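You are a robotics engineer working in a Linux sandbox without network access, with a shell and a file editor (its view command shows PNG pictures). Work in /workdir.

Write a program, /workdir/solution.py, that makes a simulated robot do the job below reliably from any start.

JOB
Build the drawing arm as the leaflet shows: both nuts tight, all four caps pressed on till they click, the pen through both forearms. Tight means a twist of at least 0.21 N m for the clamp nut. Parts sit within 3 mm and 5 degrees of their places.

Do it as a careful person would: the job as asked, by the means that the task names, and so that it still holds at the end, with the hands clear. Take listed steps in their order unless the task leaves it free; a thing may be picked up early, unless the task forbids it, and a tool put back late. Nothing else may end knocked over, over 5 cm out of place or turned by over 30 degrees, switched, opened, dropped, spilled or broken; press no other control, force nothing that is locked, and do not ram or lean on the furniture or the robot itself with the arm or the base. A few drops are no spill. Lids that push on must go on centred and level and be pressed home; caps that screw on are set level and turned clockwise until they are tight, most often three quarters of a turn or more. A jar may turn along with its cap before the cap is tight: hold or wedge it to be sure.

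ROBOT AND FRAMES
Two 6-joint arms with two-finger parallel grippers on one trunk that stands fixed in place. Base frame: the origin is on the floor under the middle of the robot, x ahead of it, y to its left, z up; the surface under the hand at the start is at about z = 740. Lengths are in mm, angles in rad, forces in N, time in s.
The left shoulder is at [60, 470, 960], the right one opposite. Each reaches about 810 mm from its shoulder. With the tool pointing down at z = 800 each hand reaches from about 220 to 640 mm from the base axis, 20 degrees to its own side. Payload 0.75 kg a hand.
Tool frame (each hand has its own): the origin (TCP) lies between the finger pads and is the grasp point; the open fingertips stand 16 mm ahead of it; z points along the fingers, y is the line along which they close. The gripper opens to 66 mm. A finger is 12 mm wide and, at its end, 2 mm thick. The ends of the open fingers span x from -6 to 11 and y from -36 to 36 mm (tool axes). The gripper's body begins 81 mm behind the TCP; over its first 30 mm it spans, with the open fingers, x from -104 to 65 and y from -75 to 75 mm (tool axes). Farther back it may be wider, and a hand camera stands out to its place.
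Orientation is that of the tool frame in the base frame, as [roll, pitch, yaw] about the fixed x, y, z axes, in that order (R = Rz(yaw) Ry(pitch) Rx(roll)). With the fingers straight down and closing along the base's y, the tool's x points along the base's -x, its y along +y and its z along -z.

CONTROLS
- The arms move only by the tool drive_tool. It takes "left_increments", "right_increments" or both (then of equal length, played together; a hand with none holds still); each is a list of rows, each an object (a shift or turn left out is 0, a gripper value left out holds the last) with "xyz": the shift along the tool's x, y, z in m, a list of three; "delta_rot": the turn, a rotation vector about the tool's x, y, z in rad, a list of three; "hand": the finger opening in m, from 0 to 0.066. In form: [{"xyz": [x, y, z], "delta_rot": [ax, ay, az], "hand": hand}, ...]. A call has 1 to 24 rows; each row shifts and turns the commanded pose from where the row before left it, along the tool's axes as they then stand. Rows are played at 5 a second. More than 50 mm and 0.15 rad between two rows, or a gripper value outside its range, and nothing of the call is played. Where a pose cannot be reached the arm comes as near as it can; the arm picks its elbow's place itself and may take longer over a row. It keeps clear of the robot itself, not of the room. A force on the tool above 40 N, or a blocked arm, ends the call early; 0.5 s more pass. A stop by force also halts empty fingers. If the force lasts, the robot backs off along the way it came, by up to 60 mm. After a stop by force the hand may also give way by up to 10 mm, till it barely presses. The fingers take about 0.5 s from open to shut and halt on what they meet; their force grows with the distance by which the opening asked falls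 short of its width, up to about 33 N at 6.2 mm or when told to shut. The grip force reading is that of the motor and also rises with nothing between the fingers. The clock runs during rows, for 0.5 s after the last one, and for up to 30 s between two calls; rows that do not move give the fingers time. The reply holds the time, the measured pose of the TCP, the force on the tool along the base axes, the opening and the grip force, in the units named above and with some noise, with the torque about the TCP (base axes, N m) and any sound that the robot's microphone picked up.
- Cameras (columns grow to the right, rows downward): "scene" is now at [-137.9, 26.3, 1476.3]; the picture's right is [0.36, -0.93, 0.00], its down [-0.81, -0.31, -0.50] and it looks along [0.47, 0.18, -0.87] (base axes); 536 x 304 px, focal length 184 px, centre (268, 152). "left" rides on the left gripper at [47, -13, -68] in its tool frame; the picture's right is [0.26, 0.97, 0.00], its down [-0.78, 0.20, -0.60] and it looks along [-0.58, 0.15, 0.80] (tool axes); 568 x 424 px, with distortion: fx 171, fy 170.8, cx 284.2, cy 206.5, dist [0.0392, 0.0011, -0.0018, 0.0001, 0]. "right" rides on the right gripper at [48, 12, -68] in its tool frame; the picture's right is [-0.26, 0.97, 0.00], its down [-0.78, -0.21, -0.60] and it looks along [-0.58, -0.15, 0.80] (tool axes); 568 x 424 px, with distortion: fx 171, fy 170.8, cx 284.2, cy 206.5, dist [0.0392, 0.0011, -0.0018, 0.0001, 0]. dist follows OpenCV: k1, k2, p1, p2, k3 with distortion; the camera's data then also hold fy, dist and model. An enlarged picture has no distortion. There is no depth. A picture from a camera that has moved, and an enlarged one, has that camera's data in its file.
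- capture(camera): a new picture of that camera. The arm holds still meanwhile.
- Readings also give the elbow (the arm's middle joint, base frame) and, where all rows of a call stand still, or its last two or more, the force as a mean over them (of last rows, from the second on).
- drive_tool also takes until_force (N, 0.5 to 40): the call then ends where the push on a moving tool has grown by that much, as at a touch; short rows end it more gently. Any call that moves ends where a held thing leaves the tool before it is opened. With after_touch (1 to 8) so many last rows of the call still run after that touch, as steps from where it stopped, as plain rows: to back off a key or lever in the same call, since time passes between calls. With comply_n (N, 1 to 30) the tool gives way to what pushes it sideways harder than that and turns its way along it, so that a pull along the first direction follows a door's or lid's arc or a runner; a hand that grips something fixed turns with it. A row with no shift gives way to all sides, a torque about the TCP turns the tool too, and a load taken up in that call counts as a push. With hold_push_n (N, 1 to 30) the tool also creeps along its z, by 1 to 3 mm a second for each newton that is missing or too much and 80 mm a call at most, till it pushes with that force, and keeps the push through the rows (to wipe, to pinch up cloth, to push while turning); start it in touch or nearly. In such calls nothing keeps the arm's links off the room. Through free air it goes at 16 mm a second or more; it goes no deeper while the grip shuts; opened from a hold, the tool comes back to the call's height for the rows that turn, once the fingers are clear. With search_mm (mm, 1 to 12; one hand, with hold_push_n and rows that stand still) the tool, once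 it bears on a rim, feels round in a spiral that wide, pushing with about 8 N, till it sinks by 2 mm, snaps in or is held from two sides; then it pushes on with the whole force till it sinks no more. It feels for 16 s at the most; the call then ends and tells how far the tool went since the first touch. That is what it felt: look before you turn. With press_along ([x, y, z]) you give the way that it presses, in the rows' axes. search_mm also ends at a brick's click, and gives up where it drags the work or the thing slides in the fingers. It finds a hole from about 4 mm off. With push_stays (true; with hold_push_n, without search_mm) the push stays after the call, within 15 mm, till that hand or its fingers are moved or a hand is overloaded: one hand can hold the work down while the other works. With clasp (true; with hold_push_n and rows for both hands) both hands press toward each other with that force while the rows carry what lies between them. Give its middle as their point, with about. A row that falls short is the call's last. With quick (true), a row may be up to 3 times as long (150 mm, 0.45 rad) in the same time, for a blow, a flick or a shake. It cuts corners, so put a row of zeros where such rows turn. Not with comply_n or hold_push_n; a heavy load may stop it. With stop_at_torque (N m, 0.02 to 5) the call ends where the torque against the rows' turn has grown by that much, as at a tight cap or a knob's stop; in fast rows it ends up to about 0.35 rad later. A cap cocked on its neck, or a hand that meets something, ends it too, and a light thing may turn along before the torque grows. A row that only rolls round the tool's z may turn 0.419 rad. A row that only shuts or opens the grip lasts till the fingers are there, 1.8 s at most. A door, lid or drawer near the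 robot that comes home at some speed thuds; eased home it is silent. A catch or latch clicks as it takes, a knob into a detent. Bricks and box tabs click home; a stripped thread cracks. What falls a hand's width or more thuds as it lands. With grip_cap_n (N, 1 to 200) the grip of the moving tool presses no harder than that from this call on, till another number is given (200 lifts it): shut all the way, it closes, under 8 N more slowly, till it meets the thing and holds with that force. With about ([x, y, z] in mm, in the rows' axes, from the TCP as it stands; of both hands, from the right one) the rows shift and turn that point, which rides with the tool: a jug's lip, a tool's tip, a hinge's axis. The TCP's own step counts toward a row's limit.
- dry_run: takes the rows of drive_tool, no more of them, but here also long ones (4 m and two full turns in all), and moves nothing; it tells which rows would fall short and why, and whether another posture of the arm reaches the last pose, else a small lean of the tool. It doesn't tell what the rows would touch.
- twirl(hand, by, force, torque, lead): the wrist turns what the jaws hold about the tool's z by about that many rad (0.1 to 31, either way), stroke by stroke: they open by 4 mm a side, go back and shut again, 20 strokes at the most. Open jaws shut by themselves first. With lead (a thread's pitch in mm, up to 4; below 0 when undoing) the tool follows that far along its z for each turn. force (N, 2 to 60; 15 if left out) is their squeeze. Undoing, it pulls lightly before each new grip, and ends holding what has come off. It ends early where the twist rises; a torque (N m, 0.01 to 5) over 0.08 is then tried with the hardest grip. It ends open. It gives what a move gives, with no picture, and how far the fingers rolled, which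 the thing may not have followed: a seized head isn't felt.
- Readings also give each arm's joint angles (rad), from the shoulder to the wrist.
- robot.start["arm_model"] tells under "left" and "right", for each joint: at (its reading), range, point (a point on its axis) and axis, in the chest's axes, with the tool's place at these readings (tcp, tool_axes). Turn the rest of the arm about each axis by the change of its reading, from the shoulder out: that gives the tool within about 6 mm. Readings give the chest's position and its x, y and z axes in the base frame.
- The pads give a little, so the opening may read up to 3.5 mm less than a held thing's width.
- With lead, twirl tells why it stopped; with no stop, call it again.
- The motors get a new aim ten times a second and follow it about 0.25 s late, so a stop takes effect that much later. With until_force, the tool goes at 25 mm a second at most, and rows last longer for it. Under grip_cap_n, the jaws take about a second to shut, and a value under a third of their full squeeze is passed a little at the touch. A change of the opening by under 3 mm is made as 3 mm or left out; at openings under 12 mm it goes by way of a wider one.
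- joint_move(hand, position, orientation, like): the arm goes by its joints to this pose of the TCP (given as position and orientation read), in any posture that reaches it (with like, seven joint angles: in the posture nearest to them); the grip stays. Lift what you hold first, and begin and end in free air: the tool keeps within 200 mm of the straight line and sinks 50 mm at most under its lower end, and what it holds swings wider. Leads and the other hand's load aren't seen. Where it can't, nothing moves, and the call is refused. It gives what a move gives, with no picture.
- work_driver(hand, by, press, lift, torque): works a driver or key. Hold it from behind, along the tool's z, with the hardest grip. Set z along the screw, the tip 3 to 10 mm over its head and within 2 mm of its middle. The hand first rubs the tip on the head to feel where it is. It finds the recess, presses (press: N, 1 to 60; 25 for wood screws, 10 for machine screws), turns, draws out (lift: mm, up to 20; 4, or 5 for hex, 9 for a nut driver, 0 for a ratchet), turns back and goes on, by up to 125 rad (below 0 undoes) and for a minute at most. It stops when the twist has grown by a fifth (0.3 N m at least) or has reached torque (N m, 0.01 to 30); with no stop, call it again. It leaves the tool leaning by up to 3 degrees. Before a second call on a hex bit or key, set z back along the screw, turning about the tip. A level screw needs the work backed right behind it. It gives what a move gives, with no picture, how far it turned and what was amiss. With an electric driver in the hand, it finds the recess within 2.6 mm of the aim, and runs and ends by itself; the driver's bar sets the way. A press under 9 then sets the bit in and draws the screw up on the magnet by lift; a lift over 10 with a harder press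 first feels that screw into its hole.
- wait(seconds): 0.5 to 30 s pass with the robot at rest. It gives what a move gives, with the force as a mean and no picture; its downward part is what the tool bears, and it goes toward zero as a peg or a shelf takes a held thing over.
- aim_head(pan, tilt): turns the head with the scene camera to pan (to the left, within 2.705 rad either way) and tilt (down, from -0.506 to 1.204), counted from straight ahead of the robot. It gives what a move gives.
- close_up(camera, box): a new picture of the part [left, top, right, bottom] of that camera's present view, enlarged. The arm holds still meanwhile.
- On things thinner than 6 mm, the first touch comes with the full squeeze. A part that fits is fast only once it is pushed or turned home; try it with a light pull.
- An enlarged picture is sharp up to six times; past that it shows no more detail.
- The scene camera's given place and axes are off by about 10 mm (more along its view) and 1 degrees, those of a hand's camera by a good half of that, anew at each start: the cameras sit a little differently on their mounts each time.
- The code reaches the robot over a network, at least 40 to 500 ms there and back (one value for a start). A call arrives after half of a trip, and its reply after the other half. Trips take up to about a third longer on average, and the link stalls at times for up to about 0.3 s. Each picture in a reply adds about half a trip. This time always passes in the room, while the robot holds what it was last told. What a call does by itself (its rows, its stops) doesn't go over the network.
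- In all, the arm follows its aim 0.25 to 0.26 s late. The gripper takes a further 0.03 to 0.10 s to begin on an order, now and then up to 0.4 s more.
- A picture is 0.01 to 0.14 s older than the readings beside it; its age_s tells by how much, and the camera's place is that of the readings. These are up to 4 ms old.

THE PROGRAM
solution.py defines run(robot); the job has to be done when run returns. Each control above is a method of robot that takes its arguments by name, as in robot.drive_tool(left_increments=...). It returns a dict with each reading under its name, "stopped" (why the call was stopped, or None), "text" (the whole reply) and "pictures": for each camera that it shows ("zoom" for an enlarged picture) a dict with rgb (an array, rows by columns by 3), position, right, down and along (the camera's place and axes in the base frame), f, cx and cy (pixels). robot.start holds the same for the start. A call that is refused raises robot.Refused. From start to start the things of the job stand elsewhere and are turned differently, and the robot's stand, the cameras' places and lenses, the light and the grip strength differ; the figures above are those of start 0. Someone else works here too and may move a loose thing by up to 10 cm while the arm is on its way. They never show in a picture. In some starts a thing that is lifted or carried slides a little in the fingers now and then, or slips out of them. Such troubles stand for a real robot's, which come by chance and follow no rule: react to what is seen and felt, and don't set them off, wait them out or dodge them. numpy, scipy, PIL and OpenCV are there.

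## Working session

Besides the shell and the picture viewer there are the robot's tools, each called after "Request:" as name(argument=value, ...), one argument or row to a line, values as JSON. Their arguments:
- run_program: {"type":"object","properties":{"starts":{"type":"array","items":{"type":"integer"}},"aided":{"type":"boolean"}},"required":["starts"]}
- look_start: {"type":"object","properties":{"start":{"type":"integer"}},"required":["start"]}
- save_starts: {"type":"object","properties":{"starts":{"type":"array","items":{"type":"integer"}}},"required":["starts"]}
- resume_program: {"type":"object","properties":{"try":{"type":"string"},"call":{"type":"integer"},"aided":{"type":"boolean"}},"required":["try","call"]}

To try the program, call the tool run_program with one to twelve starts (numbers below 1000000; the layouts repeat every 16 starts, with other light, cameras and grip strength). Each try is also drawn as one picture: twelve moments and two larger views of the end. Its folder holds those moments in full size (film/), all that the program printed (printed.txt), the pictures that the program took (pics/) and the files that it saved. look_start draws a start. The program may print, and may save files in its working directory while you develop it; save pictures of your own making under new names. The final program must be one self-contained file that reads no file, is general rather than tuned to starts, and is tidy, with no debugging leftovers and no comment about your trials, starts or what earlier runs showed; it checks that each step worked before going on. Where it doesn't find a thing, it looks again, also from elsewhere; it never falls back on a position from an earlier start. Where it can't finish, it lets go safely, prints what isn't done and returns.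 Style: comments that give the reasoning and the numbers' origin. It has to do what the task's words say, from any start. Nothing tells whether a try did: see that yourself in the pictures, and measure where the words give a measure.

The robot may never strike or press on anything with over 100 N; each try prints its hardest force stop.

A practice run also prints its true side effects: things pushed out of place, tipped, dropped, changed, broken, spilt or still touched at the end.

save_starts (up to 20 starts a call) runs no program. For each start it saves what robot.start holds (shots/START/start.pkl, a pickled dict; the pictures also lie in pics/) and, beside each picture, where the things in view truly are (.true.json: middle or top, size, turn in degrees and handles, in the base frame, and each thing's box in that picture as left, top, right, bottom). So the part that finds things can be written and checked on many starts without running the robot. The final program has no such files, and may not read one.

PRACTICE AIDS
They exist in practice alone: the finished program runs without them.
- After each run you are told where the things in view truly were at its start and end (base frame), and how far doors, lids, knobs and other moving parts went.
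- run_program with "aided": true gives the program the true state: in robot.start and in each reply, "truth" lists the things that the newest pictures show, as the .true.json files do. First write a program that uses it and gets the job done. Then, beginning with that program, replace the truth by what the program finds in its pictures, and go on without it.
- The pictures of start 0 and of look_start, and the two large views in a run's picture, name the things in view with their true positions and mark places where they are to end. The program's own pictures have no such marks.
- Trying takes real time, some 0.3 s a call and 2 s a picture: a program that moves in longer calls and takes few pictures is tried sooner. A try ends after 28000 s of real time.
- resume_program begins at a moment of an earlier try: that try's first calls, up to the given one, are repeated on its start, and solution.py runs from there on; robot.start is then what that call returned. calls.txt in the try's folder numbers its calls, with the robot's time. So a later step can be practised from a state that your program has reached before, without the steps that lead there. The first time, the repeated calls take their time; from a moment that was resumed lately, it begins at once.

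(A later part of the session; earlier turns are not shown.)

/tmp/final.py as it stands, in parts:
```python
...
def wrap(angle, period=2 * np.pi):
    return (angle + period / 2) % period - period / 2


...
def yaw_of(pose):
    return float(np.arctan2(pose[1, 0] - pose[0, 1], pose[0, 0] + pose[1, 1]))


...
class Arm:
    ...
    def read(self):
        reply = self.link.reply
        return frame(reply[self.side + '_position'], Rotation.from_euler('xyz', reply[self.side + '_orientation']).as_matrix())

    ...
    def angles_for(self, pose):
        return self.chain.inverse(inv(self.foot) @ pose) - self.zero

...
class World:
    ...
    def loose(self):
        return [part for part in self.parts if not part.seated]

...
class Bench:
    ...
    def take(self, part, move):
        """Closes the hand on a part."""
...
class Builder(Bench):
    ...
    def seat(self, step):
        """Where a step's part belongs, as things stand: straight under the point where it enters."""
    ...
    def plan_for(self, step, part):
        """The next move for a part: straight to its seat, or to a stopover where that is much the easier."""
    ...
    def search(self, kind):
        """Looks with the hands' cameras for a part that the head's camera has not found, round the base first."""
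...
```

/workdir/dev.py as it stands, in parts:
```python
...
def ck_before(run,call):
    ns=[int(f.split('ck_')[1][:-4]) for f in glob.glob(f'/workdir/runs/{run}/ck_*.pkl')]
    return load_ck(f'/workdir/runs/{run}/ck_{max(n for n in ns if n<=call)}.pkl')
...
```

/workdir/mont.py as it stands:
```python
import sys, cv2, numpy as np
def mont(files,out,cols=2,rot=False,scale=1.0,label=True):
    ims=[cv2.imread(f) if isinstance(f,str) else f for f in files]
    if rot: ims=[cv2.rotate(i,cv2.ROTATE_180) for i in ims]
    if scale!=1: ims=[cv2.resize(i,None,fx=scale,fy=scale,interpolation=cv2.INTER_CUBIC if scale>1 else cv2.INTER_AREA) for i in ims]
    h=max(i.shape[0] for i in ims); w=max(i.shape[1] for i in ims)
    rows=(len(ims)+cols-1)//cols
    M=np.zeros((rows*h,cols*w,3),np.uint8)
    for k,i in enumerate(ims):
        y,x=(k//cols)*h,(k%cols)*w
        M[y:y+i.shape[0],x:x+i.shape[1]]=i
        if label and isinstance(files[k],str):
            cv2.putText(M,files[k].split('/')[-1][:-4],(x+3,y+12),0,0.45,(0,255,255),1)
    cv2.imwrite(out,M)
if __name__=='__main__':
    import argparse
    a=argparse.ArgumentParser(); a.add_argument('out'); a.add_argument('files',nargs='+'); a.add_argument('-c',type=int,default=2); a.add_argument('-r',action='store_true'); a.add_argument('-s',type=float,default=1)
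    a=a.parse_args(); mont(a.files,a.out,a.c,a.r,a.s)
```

View /tmp/s.png

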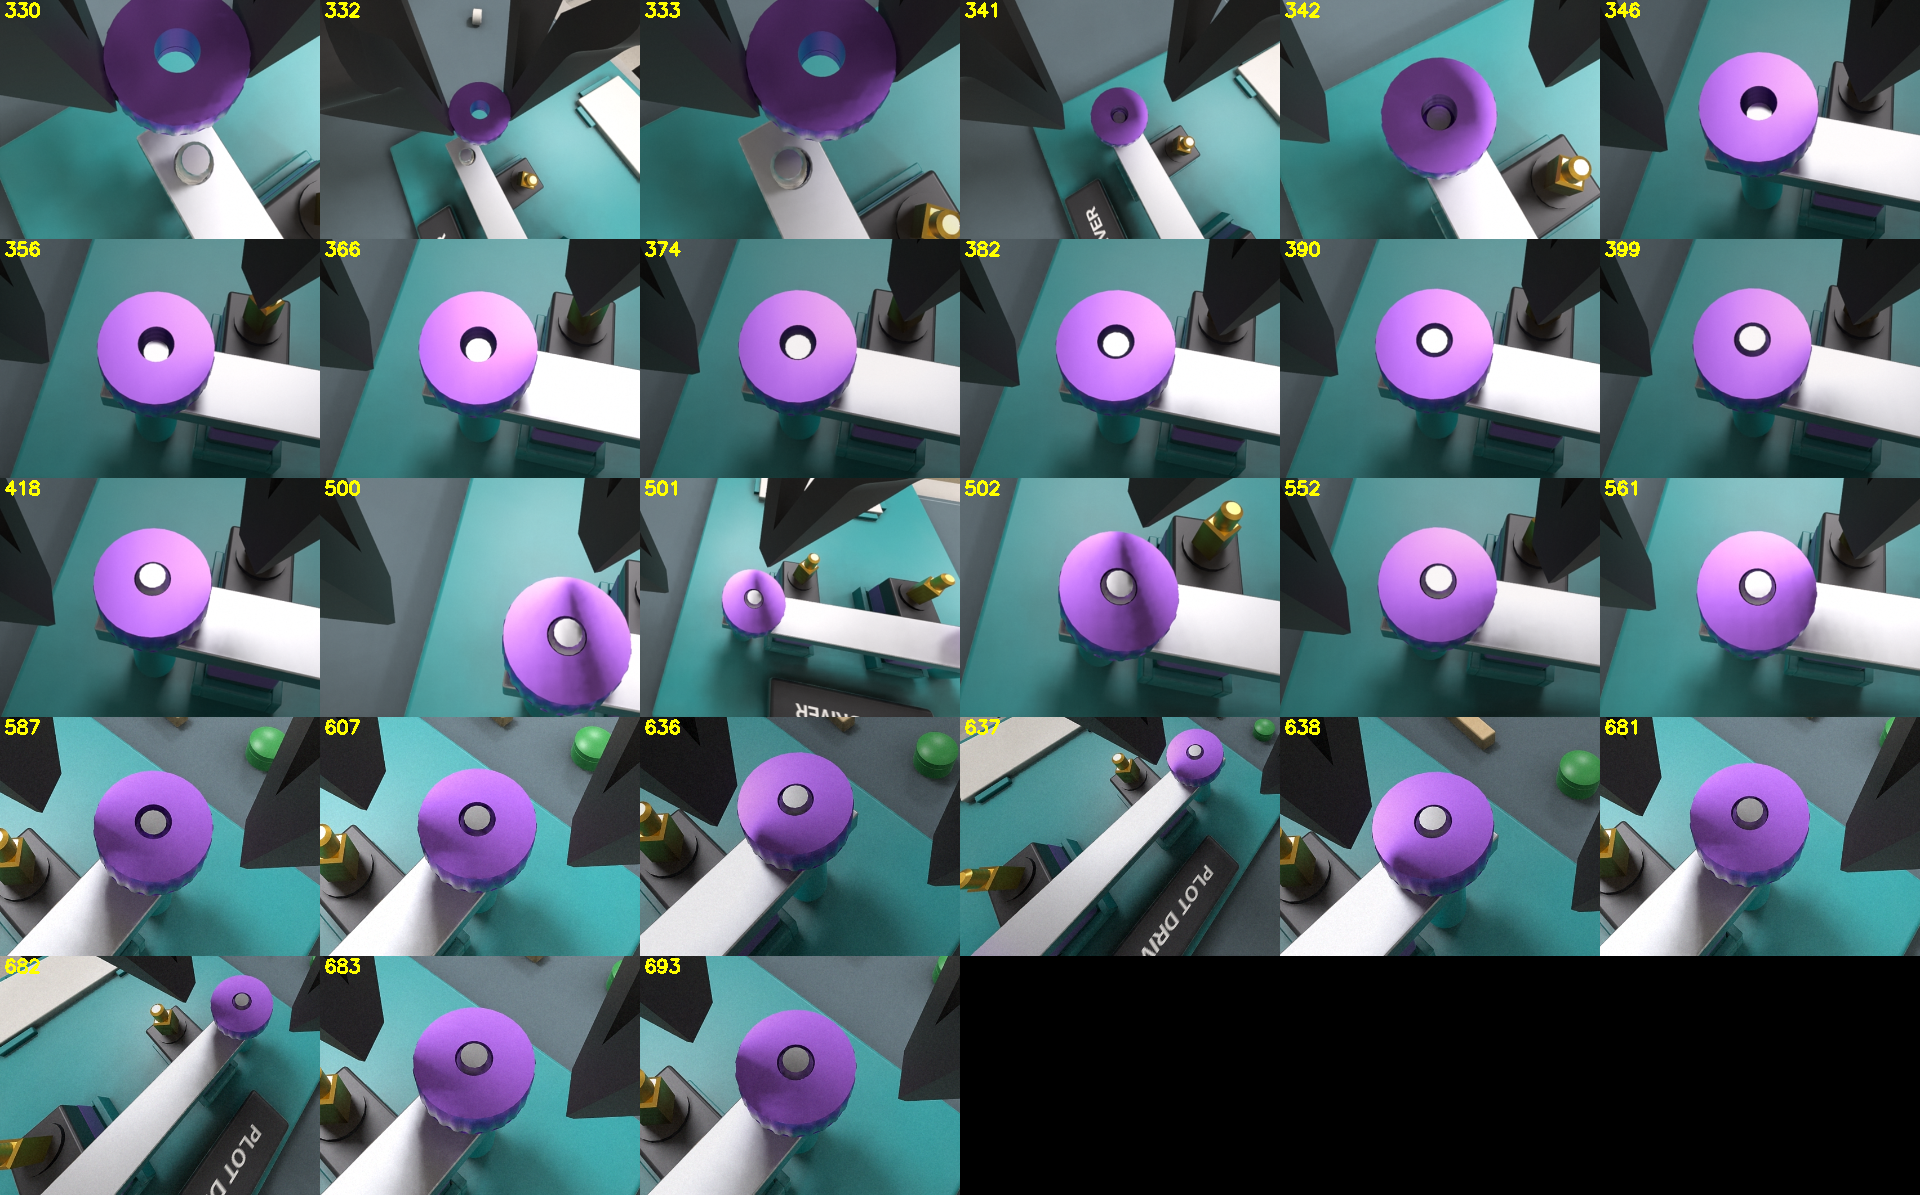

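```bash
cd /workdir; for f in runs/03[012]_start*/log.txt; do echo "$(dirname $f | cut -d/ -f2) $(grep -E 'strain|TASK tighten' $f | awk '{if($2=="TASK") printf " | "; else printf "%s ", $3}' | cut -c1-260)"; done; grep -n "def torque" -A6 src/d_arm.py
```

```text
030_start48  | 0.21 0.29 0.30 0.33 0.30 0.17 0.40  | 0.23 0.34 0.41 
030_start49  | 
030_start50  | 0.24 0.27 0.23 0.28 0.30 0.23 0.26 0.28 0.25 0.30 0.28 0.31 0.28 0.28 0.22 0.25 0.26 0.28 0.26 0.27 0.28 0.25 0.34 0.29 0.30 0.31 0.31 0.28 0.27 0.32 0.32 0.26 0.26 0.31 0.27 0.32 0.29 0.27 0.30 0.33 0.20 0.37 0.29 0.31 0.31 0.23 0.32 0.29 0.30 0.30 0.30 0.
030_start51  | 0.21 0.37  | 0.22 0.31 0.36 0.35 0.36 0.34 0.33 0.36 0.46 
030_start52  | 0.16 0.47  | 0.34 0.32 0.46 
030_start54  | 0.19 0.38  | 0.22 0.38 
030_start56  | 0.24 0.37  | 0.23 0.33 0.42 
030_start57  | 0.28 0.31 0.30 0.33 0.37 0.20 0.37  | 0.20 0.42 
030_start59  | 0.22 0.42  | 0.23 0.38 
030_start61  | 0.21 0.45  | 0.17 0.44 
030_start62  | 0.23 0.28 0.25 0.31 0.29 0.21 0.40  | 0.23 0.36 0.32 0.31 0.39 
030_start63 
032_start65  | 0.20 0.23 0.28 0.28 0.24 0.22 0.23 0.29 0.27 0.23 0.25 0.21 0.26 0.29 0.24 0.28 0.28 0.22 0.35 0.28 0.26 0.29 0.25 0.31 0.29 0.27 0.28 0.29 0.28 0.28 0.29 0.31 0.17 0.37 0.26 0.25 0.30 0.29 0.28 0.31 0.26 0.36 0.26 0.37  | 0.18 0.34 0.45 
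032_start66  | 0.25 0.38  | 0.22 0.35 0.34 0.41 
032_start67  | 0.16 0.34 0.31 0.31 0.24 0.21 0.46  | 0.24 0.31 0.34 0.36 0.39 
032_start69  | 0.19 0.34 0.28 0.29 0.31 0.20 0.41  | 0.28 0.28 0.27 0.27 0.40 
032_start70  | 0.21 0.34 0.46  | 0.19 0.28 0.31 0.34 0.37 
032_start71  | 0.21 0.35 0.47  | 0.32 0.31 0.45 
032_start73  | 0.34 0.36 0.45  | 0.20 0.41 
032_start74  | 0.20 0.45  | 0.25 0.42 
032_start76  | 0.24 0.40  | 0.21 0.34 0.37 0.35 0.36 0.23 0.46 
032_start77  | 0.22 0.42  | 0.22 0.36 0.37 
032_start78  | 0.21 0.47  | 0.22 0.34 0.41 
032_start79 
150:    def torque(self):
151-        """The twist against a clockwise roll, with the joint's own friction (about 0.05 N m)."""
152-        return float(-np.array(self.link.reply[self.side + '_moment']) @ self.read()[:3, 2])
153-
154-    def pose_at(self, angles):
155-        return self.foot @ self.chain.forward(angles + self.zero)[0]
156-
```

```bash
cd /workdir && awk '$1>=396 && $1<=590 {printf "%s:%s ", $1, substr($4,1,1)}' runs/034_start101/calls.txt; echo; ls runs/034_start101; sed -n 415,440p runs/034_start101/calls.txt
```

```text
396:j 397:d 398:d 399:c 400:d 401:d 402:d 403:d 404:d 405:d 406:d 407:d 408:d 409:d 410:d 411:d 412:d 413:d 414:d 415:d 416:d 417:d 418:c 419:d 420:d 421:d 422:d 423:d 424:d 425:d 426:j 427:d 428:d 429:d 430:d 431:d 432:d 433:j 434:d 435:d 436:d 437:d 438:d 439:d 440:j 441:d 442:d 443:d 444:d 445:d 446:d 447:j 448:d 449:d 450:d 451:d 452:d 453:d 454:j 455:d 456:d 457:d 458:d 459:d 460:d 461:j 462:d 463:d 464:d 465:d 466:d 467:d 468:j 469:d 470:d 471:d 472:d 473:d 474:d 475:j 476:d 477:d 478:d 479:d 480:d 481:d 482:j 483:d 484:d 485:d 486:d 487:d 488:d 489:j 490:d 491:d 492:d 493:d 494:d 495:d 496:d 497:d 498:d 499:d 500:c 501:c 502:c 503:d 504:d 505:d 506:d 507:d 508:j 509:d 510:d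 511:d 512:d 513:d 514:d 515:j 516:d 517:d 518:d 519:d 520:d 521:d 522:d 523:d 524:d 525:j 526:d 527:d 528:d 529:d 530:d 531:d 532:d 533:d 534:d 535:d 536:d 537:d 538:d 539:d 540:d 541:d 542:d 543:d 544:c 545:c 546:c 547:c 548:c 549:c 550:d 551:d 552:c 553:d 554:d 555:d 556:d 557:d 558:j 559:d 560:d 561:c 562:d 563:d 564:d 565:d 566:d 567:j 568:d 569:d 570:d 571:d 572:d 573:d 574:d 575:j 576:d 577:d 578:d 579:d 580:d 581:d 582:d 583:d 584:j 585:d 586:d 587:c 588:d 589:d 590:d 
calls.txt
film
film.png
pics
printed.txt
solution.py
415 975.4 s drive_tool
416 978.2 s drive_tool
417 981.8 s drive_tool
418 981.9 s close_up
419 984.1 s drive_tool
420 985.3 s drive_tool
421 986.3 s drive_tool
422 987.7 s drive_tool
423 993.7 s drive_tool
424 1001.6 s drive_tool
425 1007.2 s drive_tool
426 1008.0 s joint_move
427 1009.4 s drive_tool
428 1010.6 s drive_tool
429 1011.7 s drive_tool
430 1013.1 s drive_tool
431 1014.5 s drive_tool
432 1020.1 s drive_tool
433 1020.9 s joint_move
434 1022.2 s drive_tool
435 1023.4 s drive_tool
436 1024.6 s drive_tool
437 1025.8 s drive_tool
438 1026.7 s drive_tool
439 1027.9 s drive_tool
440 1028.8 s joint_move
```

```bash
cd /workdir && for f in runs/03[012]_start*/log.txt; do echo "$(dirname $f | cut -d/ -f2) $(grep -E 'wound|TASK (run|tighten)' $f | awk '{if($2=="TASK") printf " |%s ", $3; else if($6=="None") printf "%s ", $4}' | cut -c1-200)"; done; grep -A75 -m1 "TASK tighten" runs/032_start65/log.txt | grep -E "wound|strain|reach|nut" | cut -c1-80
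```

```text
030_start48  |run  |run 0.11 0.01 0.02 0.03 0.06 0.02  |run 0.04  |run 0.05 0.07 0.07  |tighten 0.18 0.08 0.12 0.10 0.12 0.13 0.14 0.19 0.20 0.22 0.21 0.14 0.10 0.10 0.16 0.13  |tighten 0.07 
030_start49  |run 0.02 0.02 0.04 0.04 0.03 0.01  |run 0.02 0.06 0.01 0.03 0.04  |tighten 
030_start50  |run 0.01 0.06 0.04 0.02  |run -0.00 0.10 0.03 0.06 0.00  |tighten 0.04 0.07 0.04 0.06 0.03 0.07 0.04 0.04 0.07 0.02 0.07 0.02 0.07 0.19 0.30  |tighten 0.09 0.12 0.13 0.10 0.15 0.11 0.17 0.10 0.15 0.
030_start51  |run 0.03 0.04 0.05 0.05 0.02 0.14 0.08  |run 0.03 -0.00 0.07 0.04  |tighten 0.09 0.09 0.07 0.09 0.06 0.03 0.07 0.07 0.08 0.06 0.10 0.10 0.07 0.07 0.08 0.09 0.11 0.12 0.11 0.15 0.18 0.18 0.23 0.31 0.
030_start52  |run 0.03 0.08 0.07 0.07 0.03 0.01 0.13  |run 0.04 0.03 0.03 0.09 0.02  |tighten 0.19 0.20 0.24 0.31 0.37  |tighten 
030_start54  |run 0.08 0.02 0.05 0.04 0.06 -0.01 0.11  |run 0.03 0.04 0.10 0.02 0.06  |tighten 0.09 0.12 0.09 0.08 0.09 0.11 0.17 0.15 0.19 0.21 0.25 0.24 0.35 0.16  |tighten 
030_start56  |run 0.03 0.05 0.05 0.04 0.05 0.03  |run 0.07 0.03 0.02 0.03 0.04 0.03 0.12  |tighten 0.35 0.50 0.30  |tighten 0.11 0.09 0.13 0.11 0.13 0.17 0.18 0.23 0.28 
030_start57  |run 0.05 0.02 0.03 0.03 0.01 0.11  |run 0.06 0.06 0.03 0.05  |tighten 0.08 0.06 0.07 0.05 0.06 0.06 0.06 0.06 0.02 0.04 0.04 0.07 0.04 0.08 0.06 0.01 0.04 0.06 0.04 0.09 0.06 0.02 0.09 0.06 0.12 0.1
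030_start59  |run 0.03 0.01 0.06 0.05 -0.01 0.03 0.05  |run 0.03 0.07 0.00 0.01 0.06  |tighten 0.13 0.12 0.16 0.16 0.22 0.25  |tighten 
030_start61  |run -0.03 0.04 -0.01 0.02 0.04 -0.02  |run 0.03 0.05 0.02 0.04  |tighten 0.08 0.09 0.09 0.05 0.04 0.07 0.10 0.09 0.10 0.08 0.11 0.06 0.09 0.10 0.12 0.13 0.09 0.13 0.16 0.16 0.16 0.22 0.25 0.24 0.33 
030_start62  |run 0.03 0.03 0.01 0.07 0.04 0.01 0.07  |run 0.00 0.12 0.06 0.05 0.04 0.04  |tighten 0.20 0.25 0.01  |tighten 
030_start63 
032_start65  |run 0.02 0.05 0.02 -0.02 0.02  |run 0.03 0.01 0.03 0.05 0.08 0.02 0.11  |tighten 0.37 -0.03  |tighten 0.12 0.12 0.12 0.09 0.06 0.11 0.11 0.14 0.20 0.18 0.21 0.22 0.22 0.33 0.38 
032_start66  |run 0.07 0.04 0.09 0.06 0.03 0.05 0.05  |run -0.00 0.10 0.05 0.04 0.06  |tighten 0.08 0.07 0.07 0.09 0.09 0.11 0.11 0.16 0.12 0.15 0.20 0.26 0.33  |tighten 
032_start67  |run 0.04 0.02 0.05 0.08 0.03 0.05 0.05  |run 0.06 0.00 -0.01 0.09 0.09  |tighten 0.05 0.12 0.14 0.11 0.10 0.11 0.15 0.13 0.16 0.19 0.21 0.26  |tighten 
032_start69  |run 0.04 0.06 0.03 0.03 0.05 0.05  |run 0.02 0.03 0.03 0.03  |tighten 0.05 0.02 -0.01 0.07 0.03 0.05 0.04 0.06 0.04 0.03 0.05 0.04 0.05 0.06 0.07 0.03 0.08 0.01 0.07 0.10 0.11 0.11 0.16 0.25  |tight
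032_start70  |run 0.06 0.02 0.05 0.03 0.05 0.05 0.10  |run 0.03 0.04 0.05  |tighten 0.09 0.04 0.08 0.09 0.12 0.08 0.10 0.08 0.04 0.08 0.08 0.10 0.13 0.11 0.14 0.17 0.19 0.22 0.24 0.32  |tighten 0.16 
032_start71  |run 0.04 0.07 0.07 0.04 0.06 0.03 0.06  |run 0.08 0.05 0.10 0.05  |tighten 0.18 0.21 0.24 0.15 0.33 0.36  |tighten 0.27 
032_start73  |run 0.06 0.05 0.03 0.00 0.03 0.02 0.08  |run 0.02 0.06 0.02 0.07 0.06  |tighten 0.10 0.13 0.14 0.12 0.14 0.18 0.18 0.22 0.23 0.30 0.38  |tighten 0.16 
032_start74  |run 0.01 0.02 0.03 0.04 0.03 0.04 0.03  |run 0.02 0.03 0.07 0.11 0.04  |tighten 0.17 0.23 0.34  |tighten 
032_start76  |run 0.05 0.07 -0.01 0.07 0.05 0.01 0.05  |run 0.01 -0.02 0.06 0.05 0.02 0.07  |tighten 0.17 0.20 0.28  |tighten 
032_start77  |run -0.01 0.01 0.04 0.02 0.03 -0.00 0.09  |run 0.06 0.01 0.10 0.06 0.05 0.08  |tighten 0.17 0.17 0.27 0.29  |tighten 
032_start78  |run 0.01 0.02 0.04 0.03 0.03 -0.00 0.10  |run 0.08 0.03 0.10 0.01 0.08 0.10  |tighten 0.20 0.21 0.25 0.34  |tighten 
032_start79  |run 0.05 0.01 0.07 0.05 0.05 
392 TASK tighten the right nut
393 nut 0.90 [-1.0 -1.3 -1.6] [-0.2 -0.2]
396 reach [0.0 0.5 1.5] lean 0.09
398 wound 0.43 0.37 26.40 None
399 wound 0.48 -0.03 25.20 None
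400 wound 0.11 0.14 24.80 stopped in row 8 (right hand): the torqu
402 strain 0.20 -107.74 24.80
403 strain 0.23 -107.03 24.80
404 strain 0.28 -106.44 24.80
405 strain 0.28 -105.90 24.80
406 strain 0.24 -105.53 24.80
407 wound 0.02 0.02 24.80 stopped in row 3 (right hand): the torqu
409 strain 0.22 -104.21 24.80
410 strain 0.23 -103.58 24.80
411 strain 0.29 -102.98 24.80
412 strain 0.27 -102.47 24.80
413 strain 0.23 -102.11 24.80
414 wound 0.02 -0.07 24.80 stopped in row 3 (right hand): the torqu
416 strain 0.25 -100.70 24.80
417 strain 0.21 -100.37 24.80
418 strain 0.26 -99.77 24.80
419 strain 0.29 -99.20 24.80
420 strain 0.24 -98.80 24.80
421 wound 0.01 -0.03 24.80 stopped in row 3 (right hand): the torqu
423 strain 0.28 -97.87 24.80
424 strain 0.28 -97.46 24.80
425 strain 0.22 -97.11 24.80
426 strain 0.35 -96.47 24.80
427 strain 0.28 -96.19 24.80
428 wound 0.02 -0.02 24.80 stopped in row 3 (right hand): the torqu
430 strain 0.26 -95.25 24.80
431 strain 0.29 -94.91 24.80
432 strain 0.25 -94.44 24.80
433 strain 0.31 -94.04 24.80
434 strain 0.29 -93.63 24.80
435 wound 0.02 -0.07 24.80 stopped in row 3 (right hand): the torqu
437 strain 0.27 -92.81 24.80
438 strain 0.28 -92.29 24.80
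439 strain 0.29 -92.01 24.80
440 strain 0.28 -91.56 24.80
441 strain 0.28 -91.13 24.80
442 wound 0.02 -0.02 24.80 stopped in row 3 (right hand): the torqu
444 strain 0.29 -90.12 24.80
445 strain 0.31 -89.77 24.80
446 strain 0.17 -89.54 24.80
447 strain 0.37 -88.85 24.80
448 strain 0.26 -88.56 24.80
449 wound 0.01 -0.05 24.80 stopped in row 3 (right hand): the torqu
451 strain 0.25 -87.79 24.80
452 strain 0.30 -87.50 24.80
453 strain 0.29 -87.09 24.80
454 strain 0.28 -86.64 24.80
455 strain 0.31 -86.29 24.80
456 wound 0.01 -0.08 24.80 stopped in row 3 (right hand): the torqu
458 strain 0.26 -85.77 24.80
459 strain 0.36 -85.26 24.80
460 strain 0.26 -84.96 24.80
461 strain 0.37 -84.38 24.80
463 CHECKPOINT tighten the right nut t 1135 cpu 89
463 TASK tighten the left nut
469 nut 0.94 [6.8 -0.5 -0.4] [0.0 0.3]
471 nut 0.94 [-0.4 0.2 0.1] [-0.0 0.4]
476 reach [0.9 -1.5 2.3] lean 1.92
478 wound 0.43 0.12 24.80 None
479 wound 0.45 0.12 24.80 None
480 wound 0.45 0.12 24.80 None
481 wound 0.45 0.09 24.80 None
482 wound 0.46 0.06 24.80 None
483 wound 0.45 0.11 24.80 None
484 wound 0.44 0.11 24.80 None
485 wound 0.45 0.14 24.80 None
486 wound 0.45 0.20 24.80 None
487 wound 0.46 0.18 24.80 None
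```

```bash
cd /workdir && python3 final.py /tmp/final.py && diff /tmp/final.py sol_034.py; cat > an81.py <<'EOF'
from dev import *
import multiprocessing as mp, re
def one(run):
    out=run+' '
    log=open(f'runs/{run}/log.txt').read()
    for name in ('slate','clamp bar'):
        m=re.search(r'(\d+) TASK fit the '+name,log)
        if not m: continue
        b=ck_before(run,int(m.group(1))); w=b.world
        step=[s for s in b.steps if s.name==name][0]
        part=[p for p in w.loose() if p.kind is step.kind][0]
        out+=f'| {name} '
        for _ in range(3):
            mv=b.plan_for(step,part)
            if mv is None: out+=' none'; break
            out+=f' [{mv.arm.side[0]} {mv.cost:.2f} take {np.degrees(wrap(yaw_of(mv.take.pose)-yaw_of(part.pose))):.0f} put {np.degrees(wrap(yaw_of(mv.put.pose)-yaw_of(b.seat(step)))):.0f} {"seat" if mv.stopover is None else "stop"} roll {np.degrees(mv.arm.angles_for(mv.take.tool)[5]):.0f}>{np.degrees(mv.arm.angles_for(mv.put.tool)[5]):.0f}]'
            if mv.stopover is None: break
            part.pose=mv.stopover
    return out
runs=sorted(os.path.basename(r) for pat in ('030','032') for r in glob.glob(f'runs/{pat}_start*') if os.path.exists(r+'/log.txt'))
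with mp.Pool(2) as p:
    for r,o in zip(runs,p.imap(one,runs)): print(int(r.split('start')[1])%16,o,flush=True)
EOF
timeout 400 python3 an81.py
```

```text
unused nowhere ['margin']
lines 2615 over 130: 0 []
1545,1546d1544
<         if kind.fold == 2:  # the slate and the bar are not swung half round unless that is much the easier
<             self.costs[..., 1::2] += 1.5
0 030_start48 | slate  [l 0.25 take 0 put 0 seat roll 124>154]| clamp bar  [r 2.04 take 0 put 0 seat roll -81>-53]
1 030_start49 | slate  [l 0.16 take 0 put 0 seat roll 126>151]| clamp bar  [r 0.27 take 0 put 59 stop roll -68>-112] [r 1.23 take 0 put 0 seat roll 44>118]
2 030_start50 | slate  [l 0.35 take 0 put 0 seat roll 126>150]| clamp bar  [r 1.96 take 0 put 0 seat roll -87>-55]
3 030_start51 | slate  [l 0.20 take 0 put 0 seat roll 133>151]| clamp bar  [r 1.71 take 0 put 0 seat roll -87>-50]
4 030_start52 | slate  [l 0.25 take 0 put 0 seat roll 121>147]| clamp bar  [r 1.84 take 0 put 0 seat roll -88>-52]
6 030_start54 | slate  [l 0.40 take 0 put 0 seat roll 112>144]| clamp bar  [r 1.55 take 0 put 0 seat roll -84>-58]
8 030_start56 | slate  [l 0.33 take 0 put 0 seat roll 130>145]| clamp bar  [r 0.93 take 0 put 0 seat roll -97>-54]
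9 030_start57 | slate  [l 0.24 take 0 put 0 seat roll 121>151]| clamp bar  [r 1.70 take 0 put 0 seat roll -84>-58]
11 030_start59 | slate  [l 0.22 take 0 put 0 seat roll 122>152]| clamp bar  [r 1.64 take 0 put 0 seat roll -80>-53]
13 030_start61 | slate  [l 0.93 take 0 put 0 seat roll 102>130]| clamp bar  [r 2.50 take 0 put 0 seat roll -101>-60]
14 030_start62 | slate  [l 0.17 take 0 put 0 seat roll 135>153]| clamp bar  [r 1.77 take 0 put 0 seat roll -87>-49]
15 030_start63 | slate  [l 0.23 take 0 put 0 seat roll 120>146]| clamp bar  [r 4.78 take 0 put -90 stop roll -93>57] [r 2.92 take 0 put 0 seat roll -79>106]
1 032_start65 | slate  [l 0.19 take 0 put 0 seat roll 126>149]| clamp bar  [r 1.13 take 0 put 0 seat roll -89>-56]
2 032_start66 | slate  [l 0.18 take 0 put 0 seat roll 125>150]| clamp bar  [r 1.21 take 0 put 0 seat roll -93>-61]
3 032_start67 | slate  [l 0.28 take 0 put 0 seat roll 129>150]| clamp bar  [r 1.91 take 0 put 0 seat roll -87>-51]
5 032_start69 | slate  [l 0.31 take 0 put 0 seat roll 131>150]| clamp bar  [r 1.13 take 0 put 0 seat roll -93>-55]
6 032_start70 | slate  [l 0.23 take 0 put 0 seat roll 111>142]| clamp bar  [r 1.91 take 0 put 0 seat roll -83>-56]
7 032_start71 | slate  [l 0.11 take 0 put 0 seat roll 122>150]| clamp bar  [r 2.48 take 0 put 0 seat roll -81>-51]
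9 032_start73 | slate  [l 0.23 take 0 put 0 seat roll 121>151]| clamp bar  [r 1.90 take 0 put 0 seat roll -84>-58]
10 032_start74 | slate  [l 0.10 take 0 put 0 seat roll 125>153]| clamp bar  [r 2.44 take 0 put 0 seat roll -81>-54]
12 032_start76 | slate  [l 0.41 take 0 put 0 seat roll 137>149]| clamp bar  [r 0.89 take 0 put 0 seat roll -98>-53]
13 032_start77 | slate  [l 0.77 take 0 put 0 seat roll 102>132]| clamp bar  [r 2.49 take 0 put 0 seat roll -105>-66]
14 032_start78 | slate  [l 0.13 take 0 put 0 seat roll 135>154]| clamp bar  [r 1.24 take 0 put 0 seat roll -88>-50]
15 032_start79 | slate  [l 0.37 take 0 put 0 seat roll 115>142]| clamp bar  [r 4.34 take 0 put -90 stop roll -93>57] [r 2.73 take 0 put 0 seat roll -87>109]
```

```bash
cd /workdir && python3 final.py && cp solution.py sol_035.py && rm -rf src_035 && cp -r src src_035 && timeout 200 python3 mock.py runs/032_start76/$(ls runs/032_start76 | grep ck_ | sort -t_ -k2 -n | head -1) 2>&1 | head -6 | cut -c1-200; cmp solution.py sol_035.py
```

```text
unused nowhere ['margin']
lines 2615 over 130: 0 []
next [] 739 18
125 
 left servo | 136 move left True 0.72 lean 25.00 [0.0 0.0 20.0] 36 36 | 150 
 right servo | 161 move right True 0.54 lean 20.00 [0.0 0.0 20.0] 36 36 | 175 
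 slate | 186 move left True 0.17 lean 5.00 [0.0 0.0 5.5] 66 66 | 197 
 clamp bar | 208 move right True 0.98 lean -20.00 [0.0 0.0 5.5] 34 34 | 223 
```

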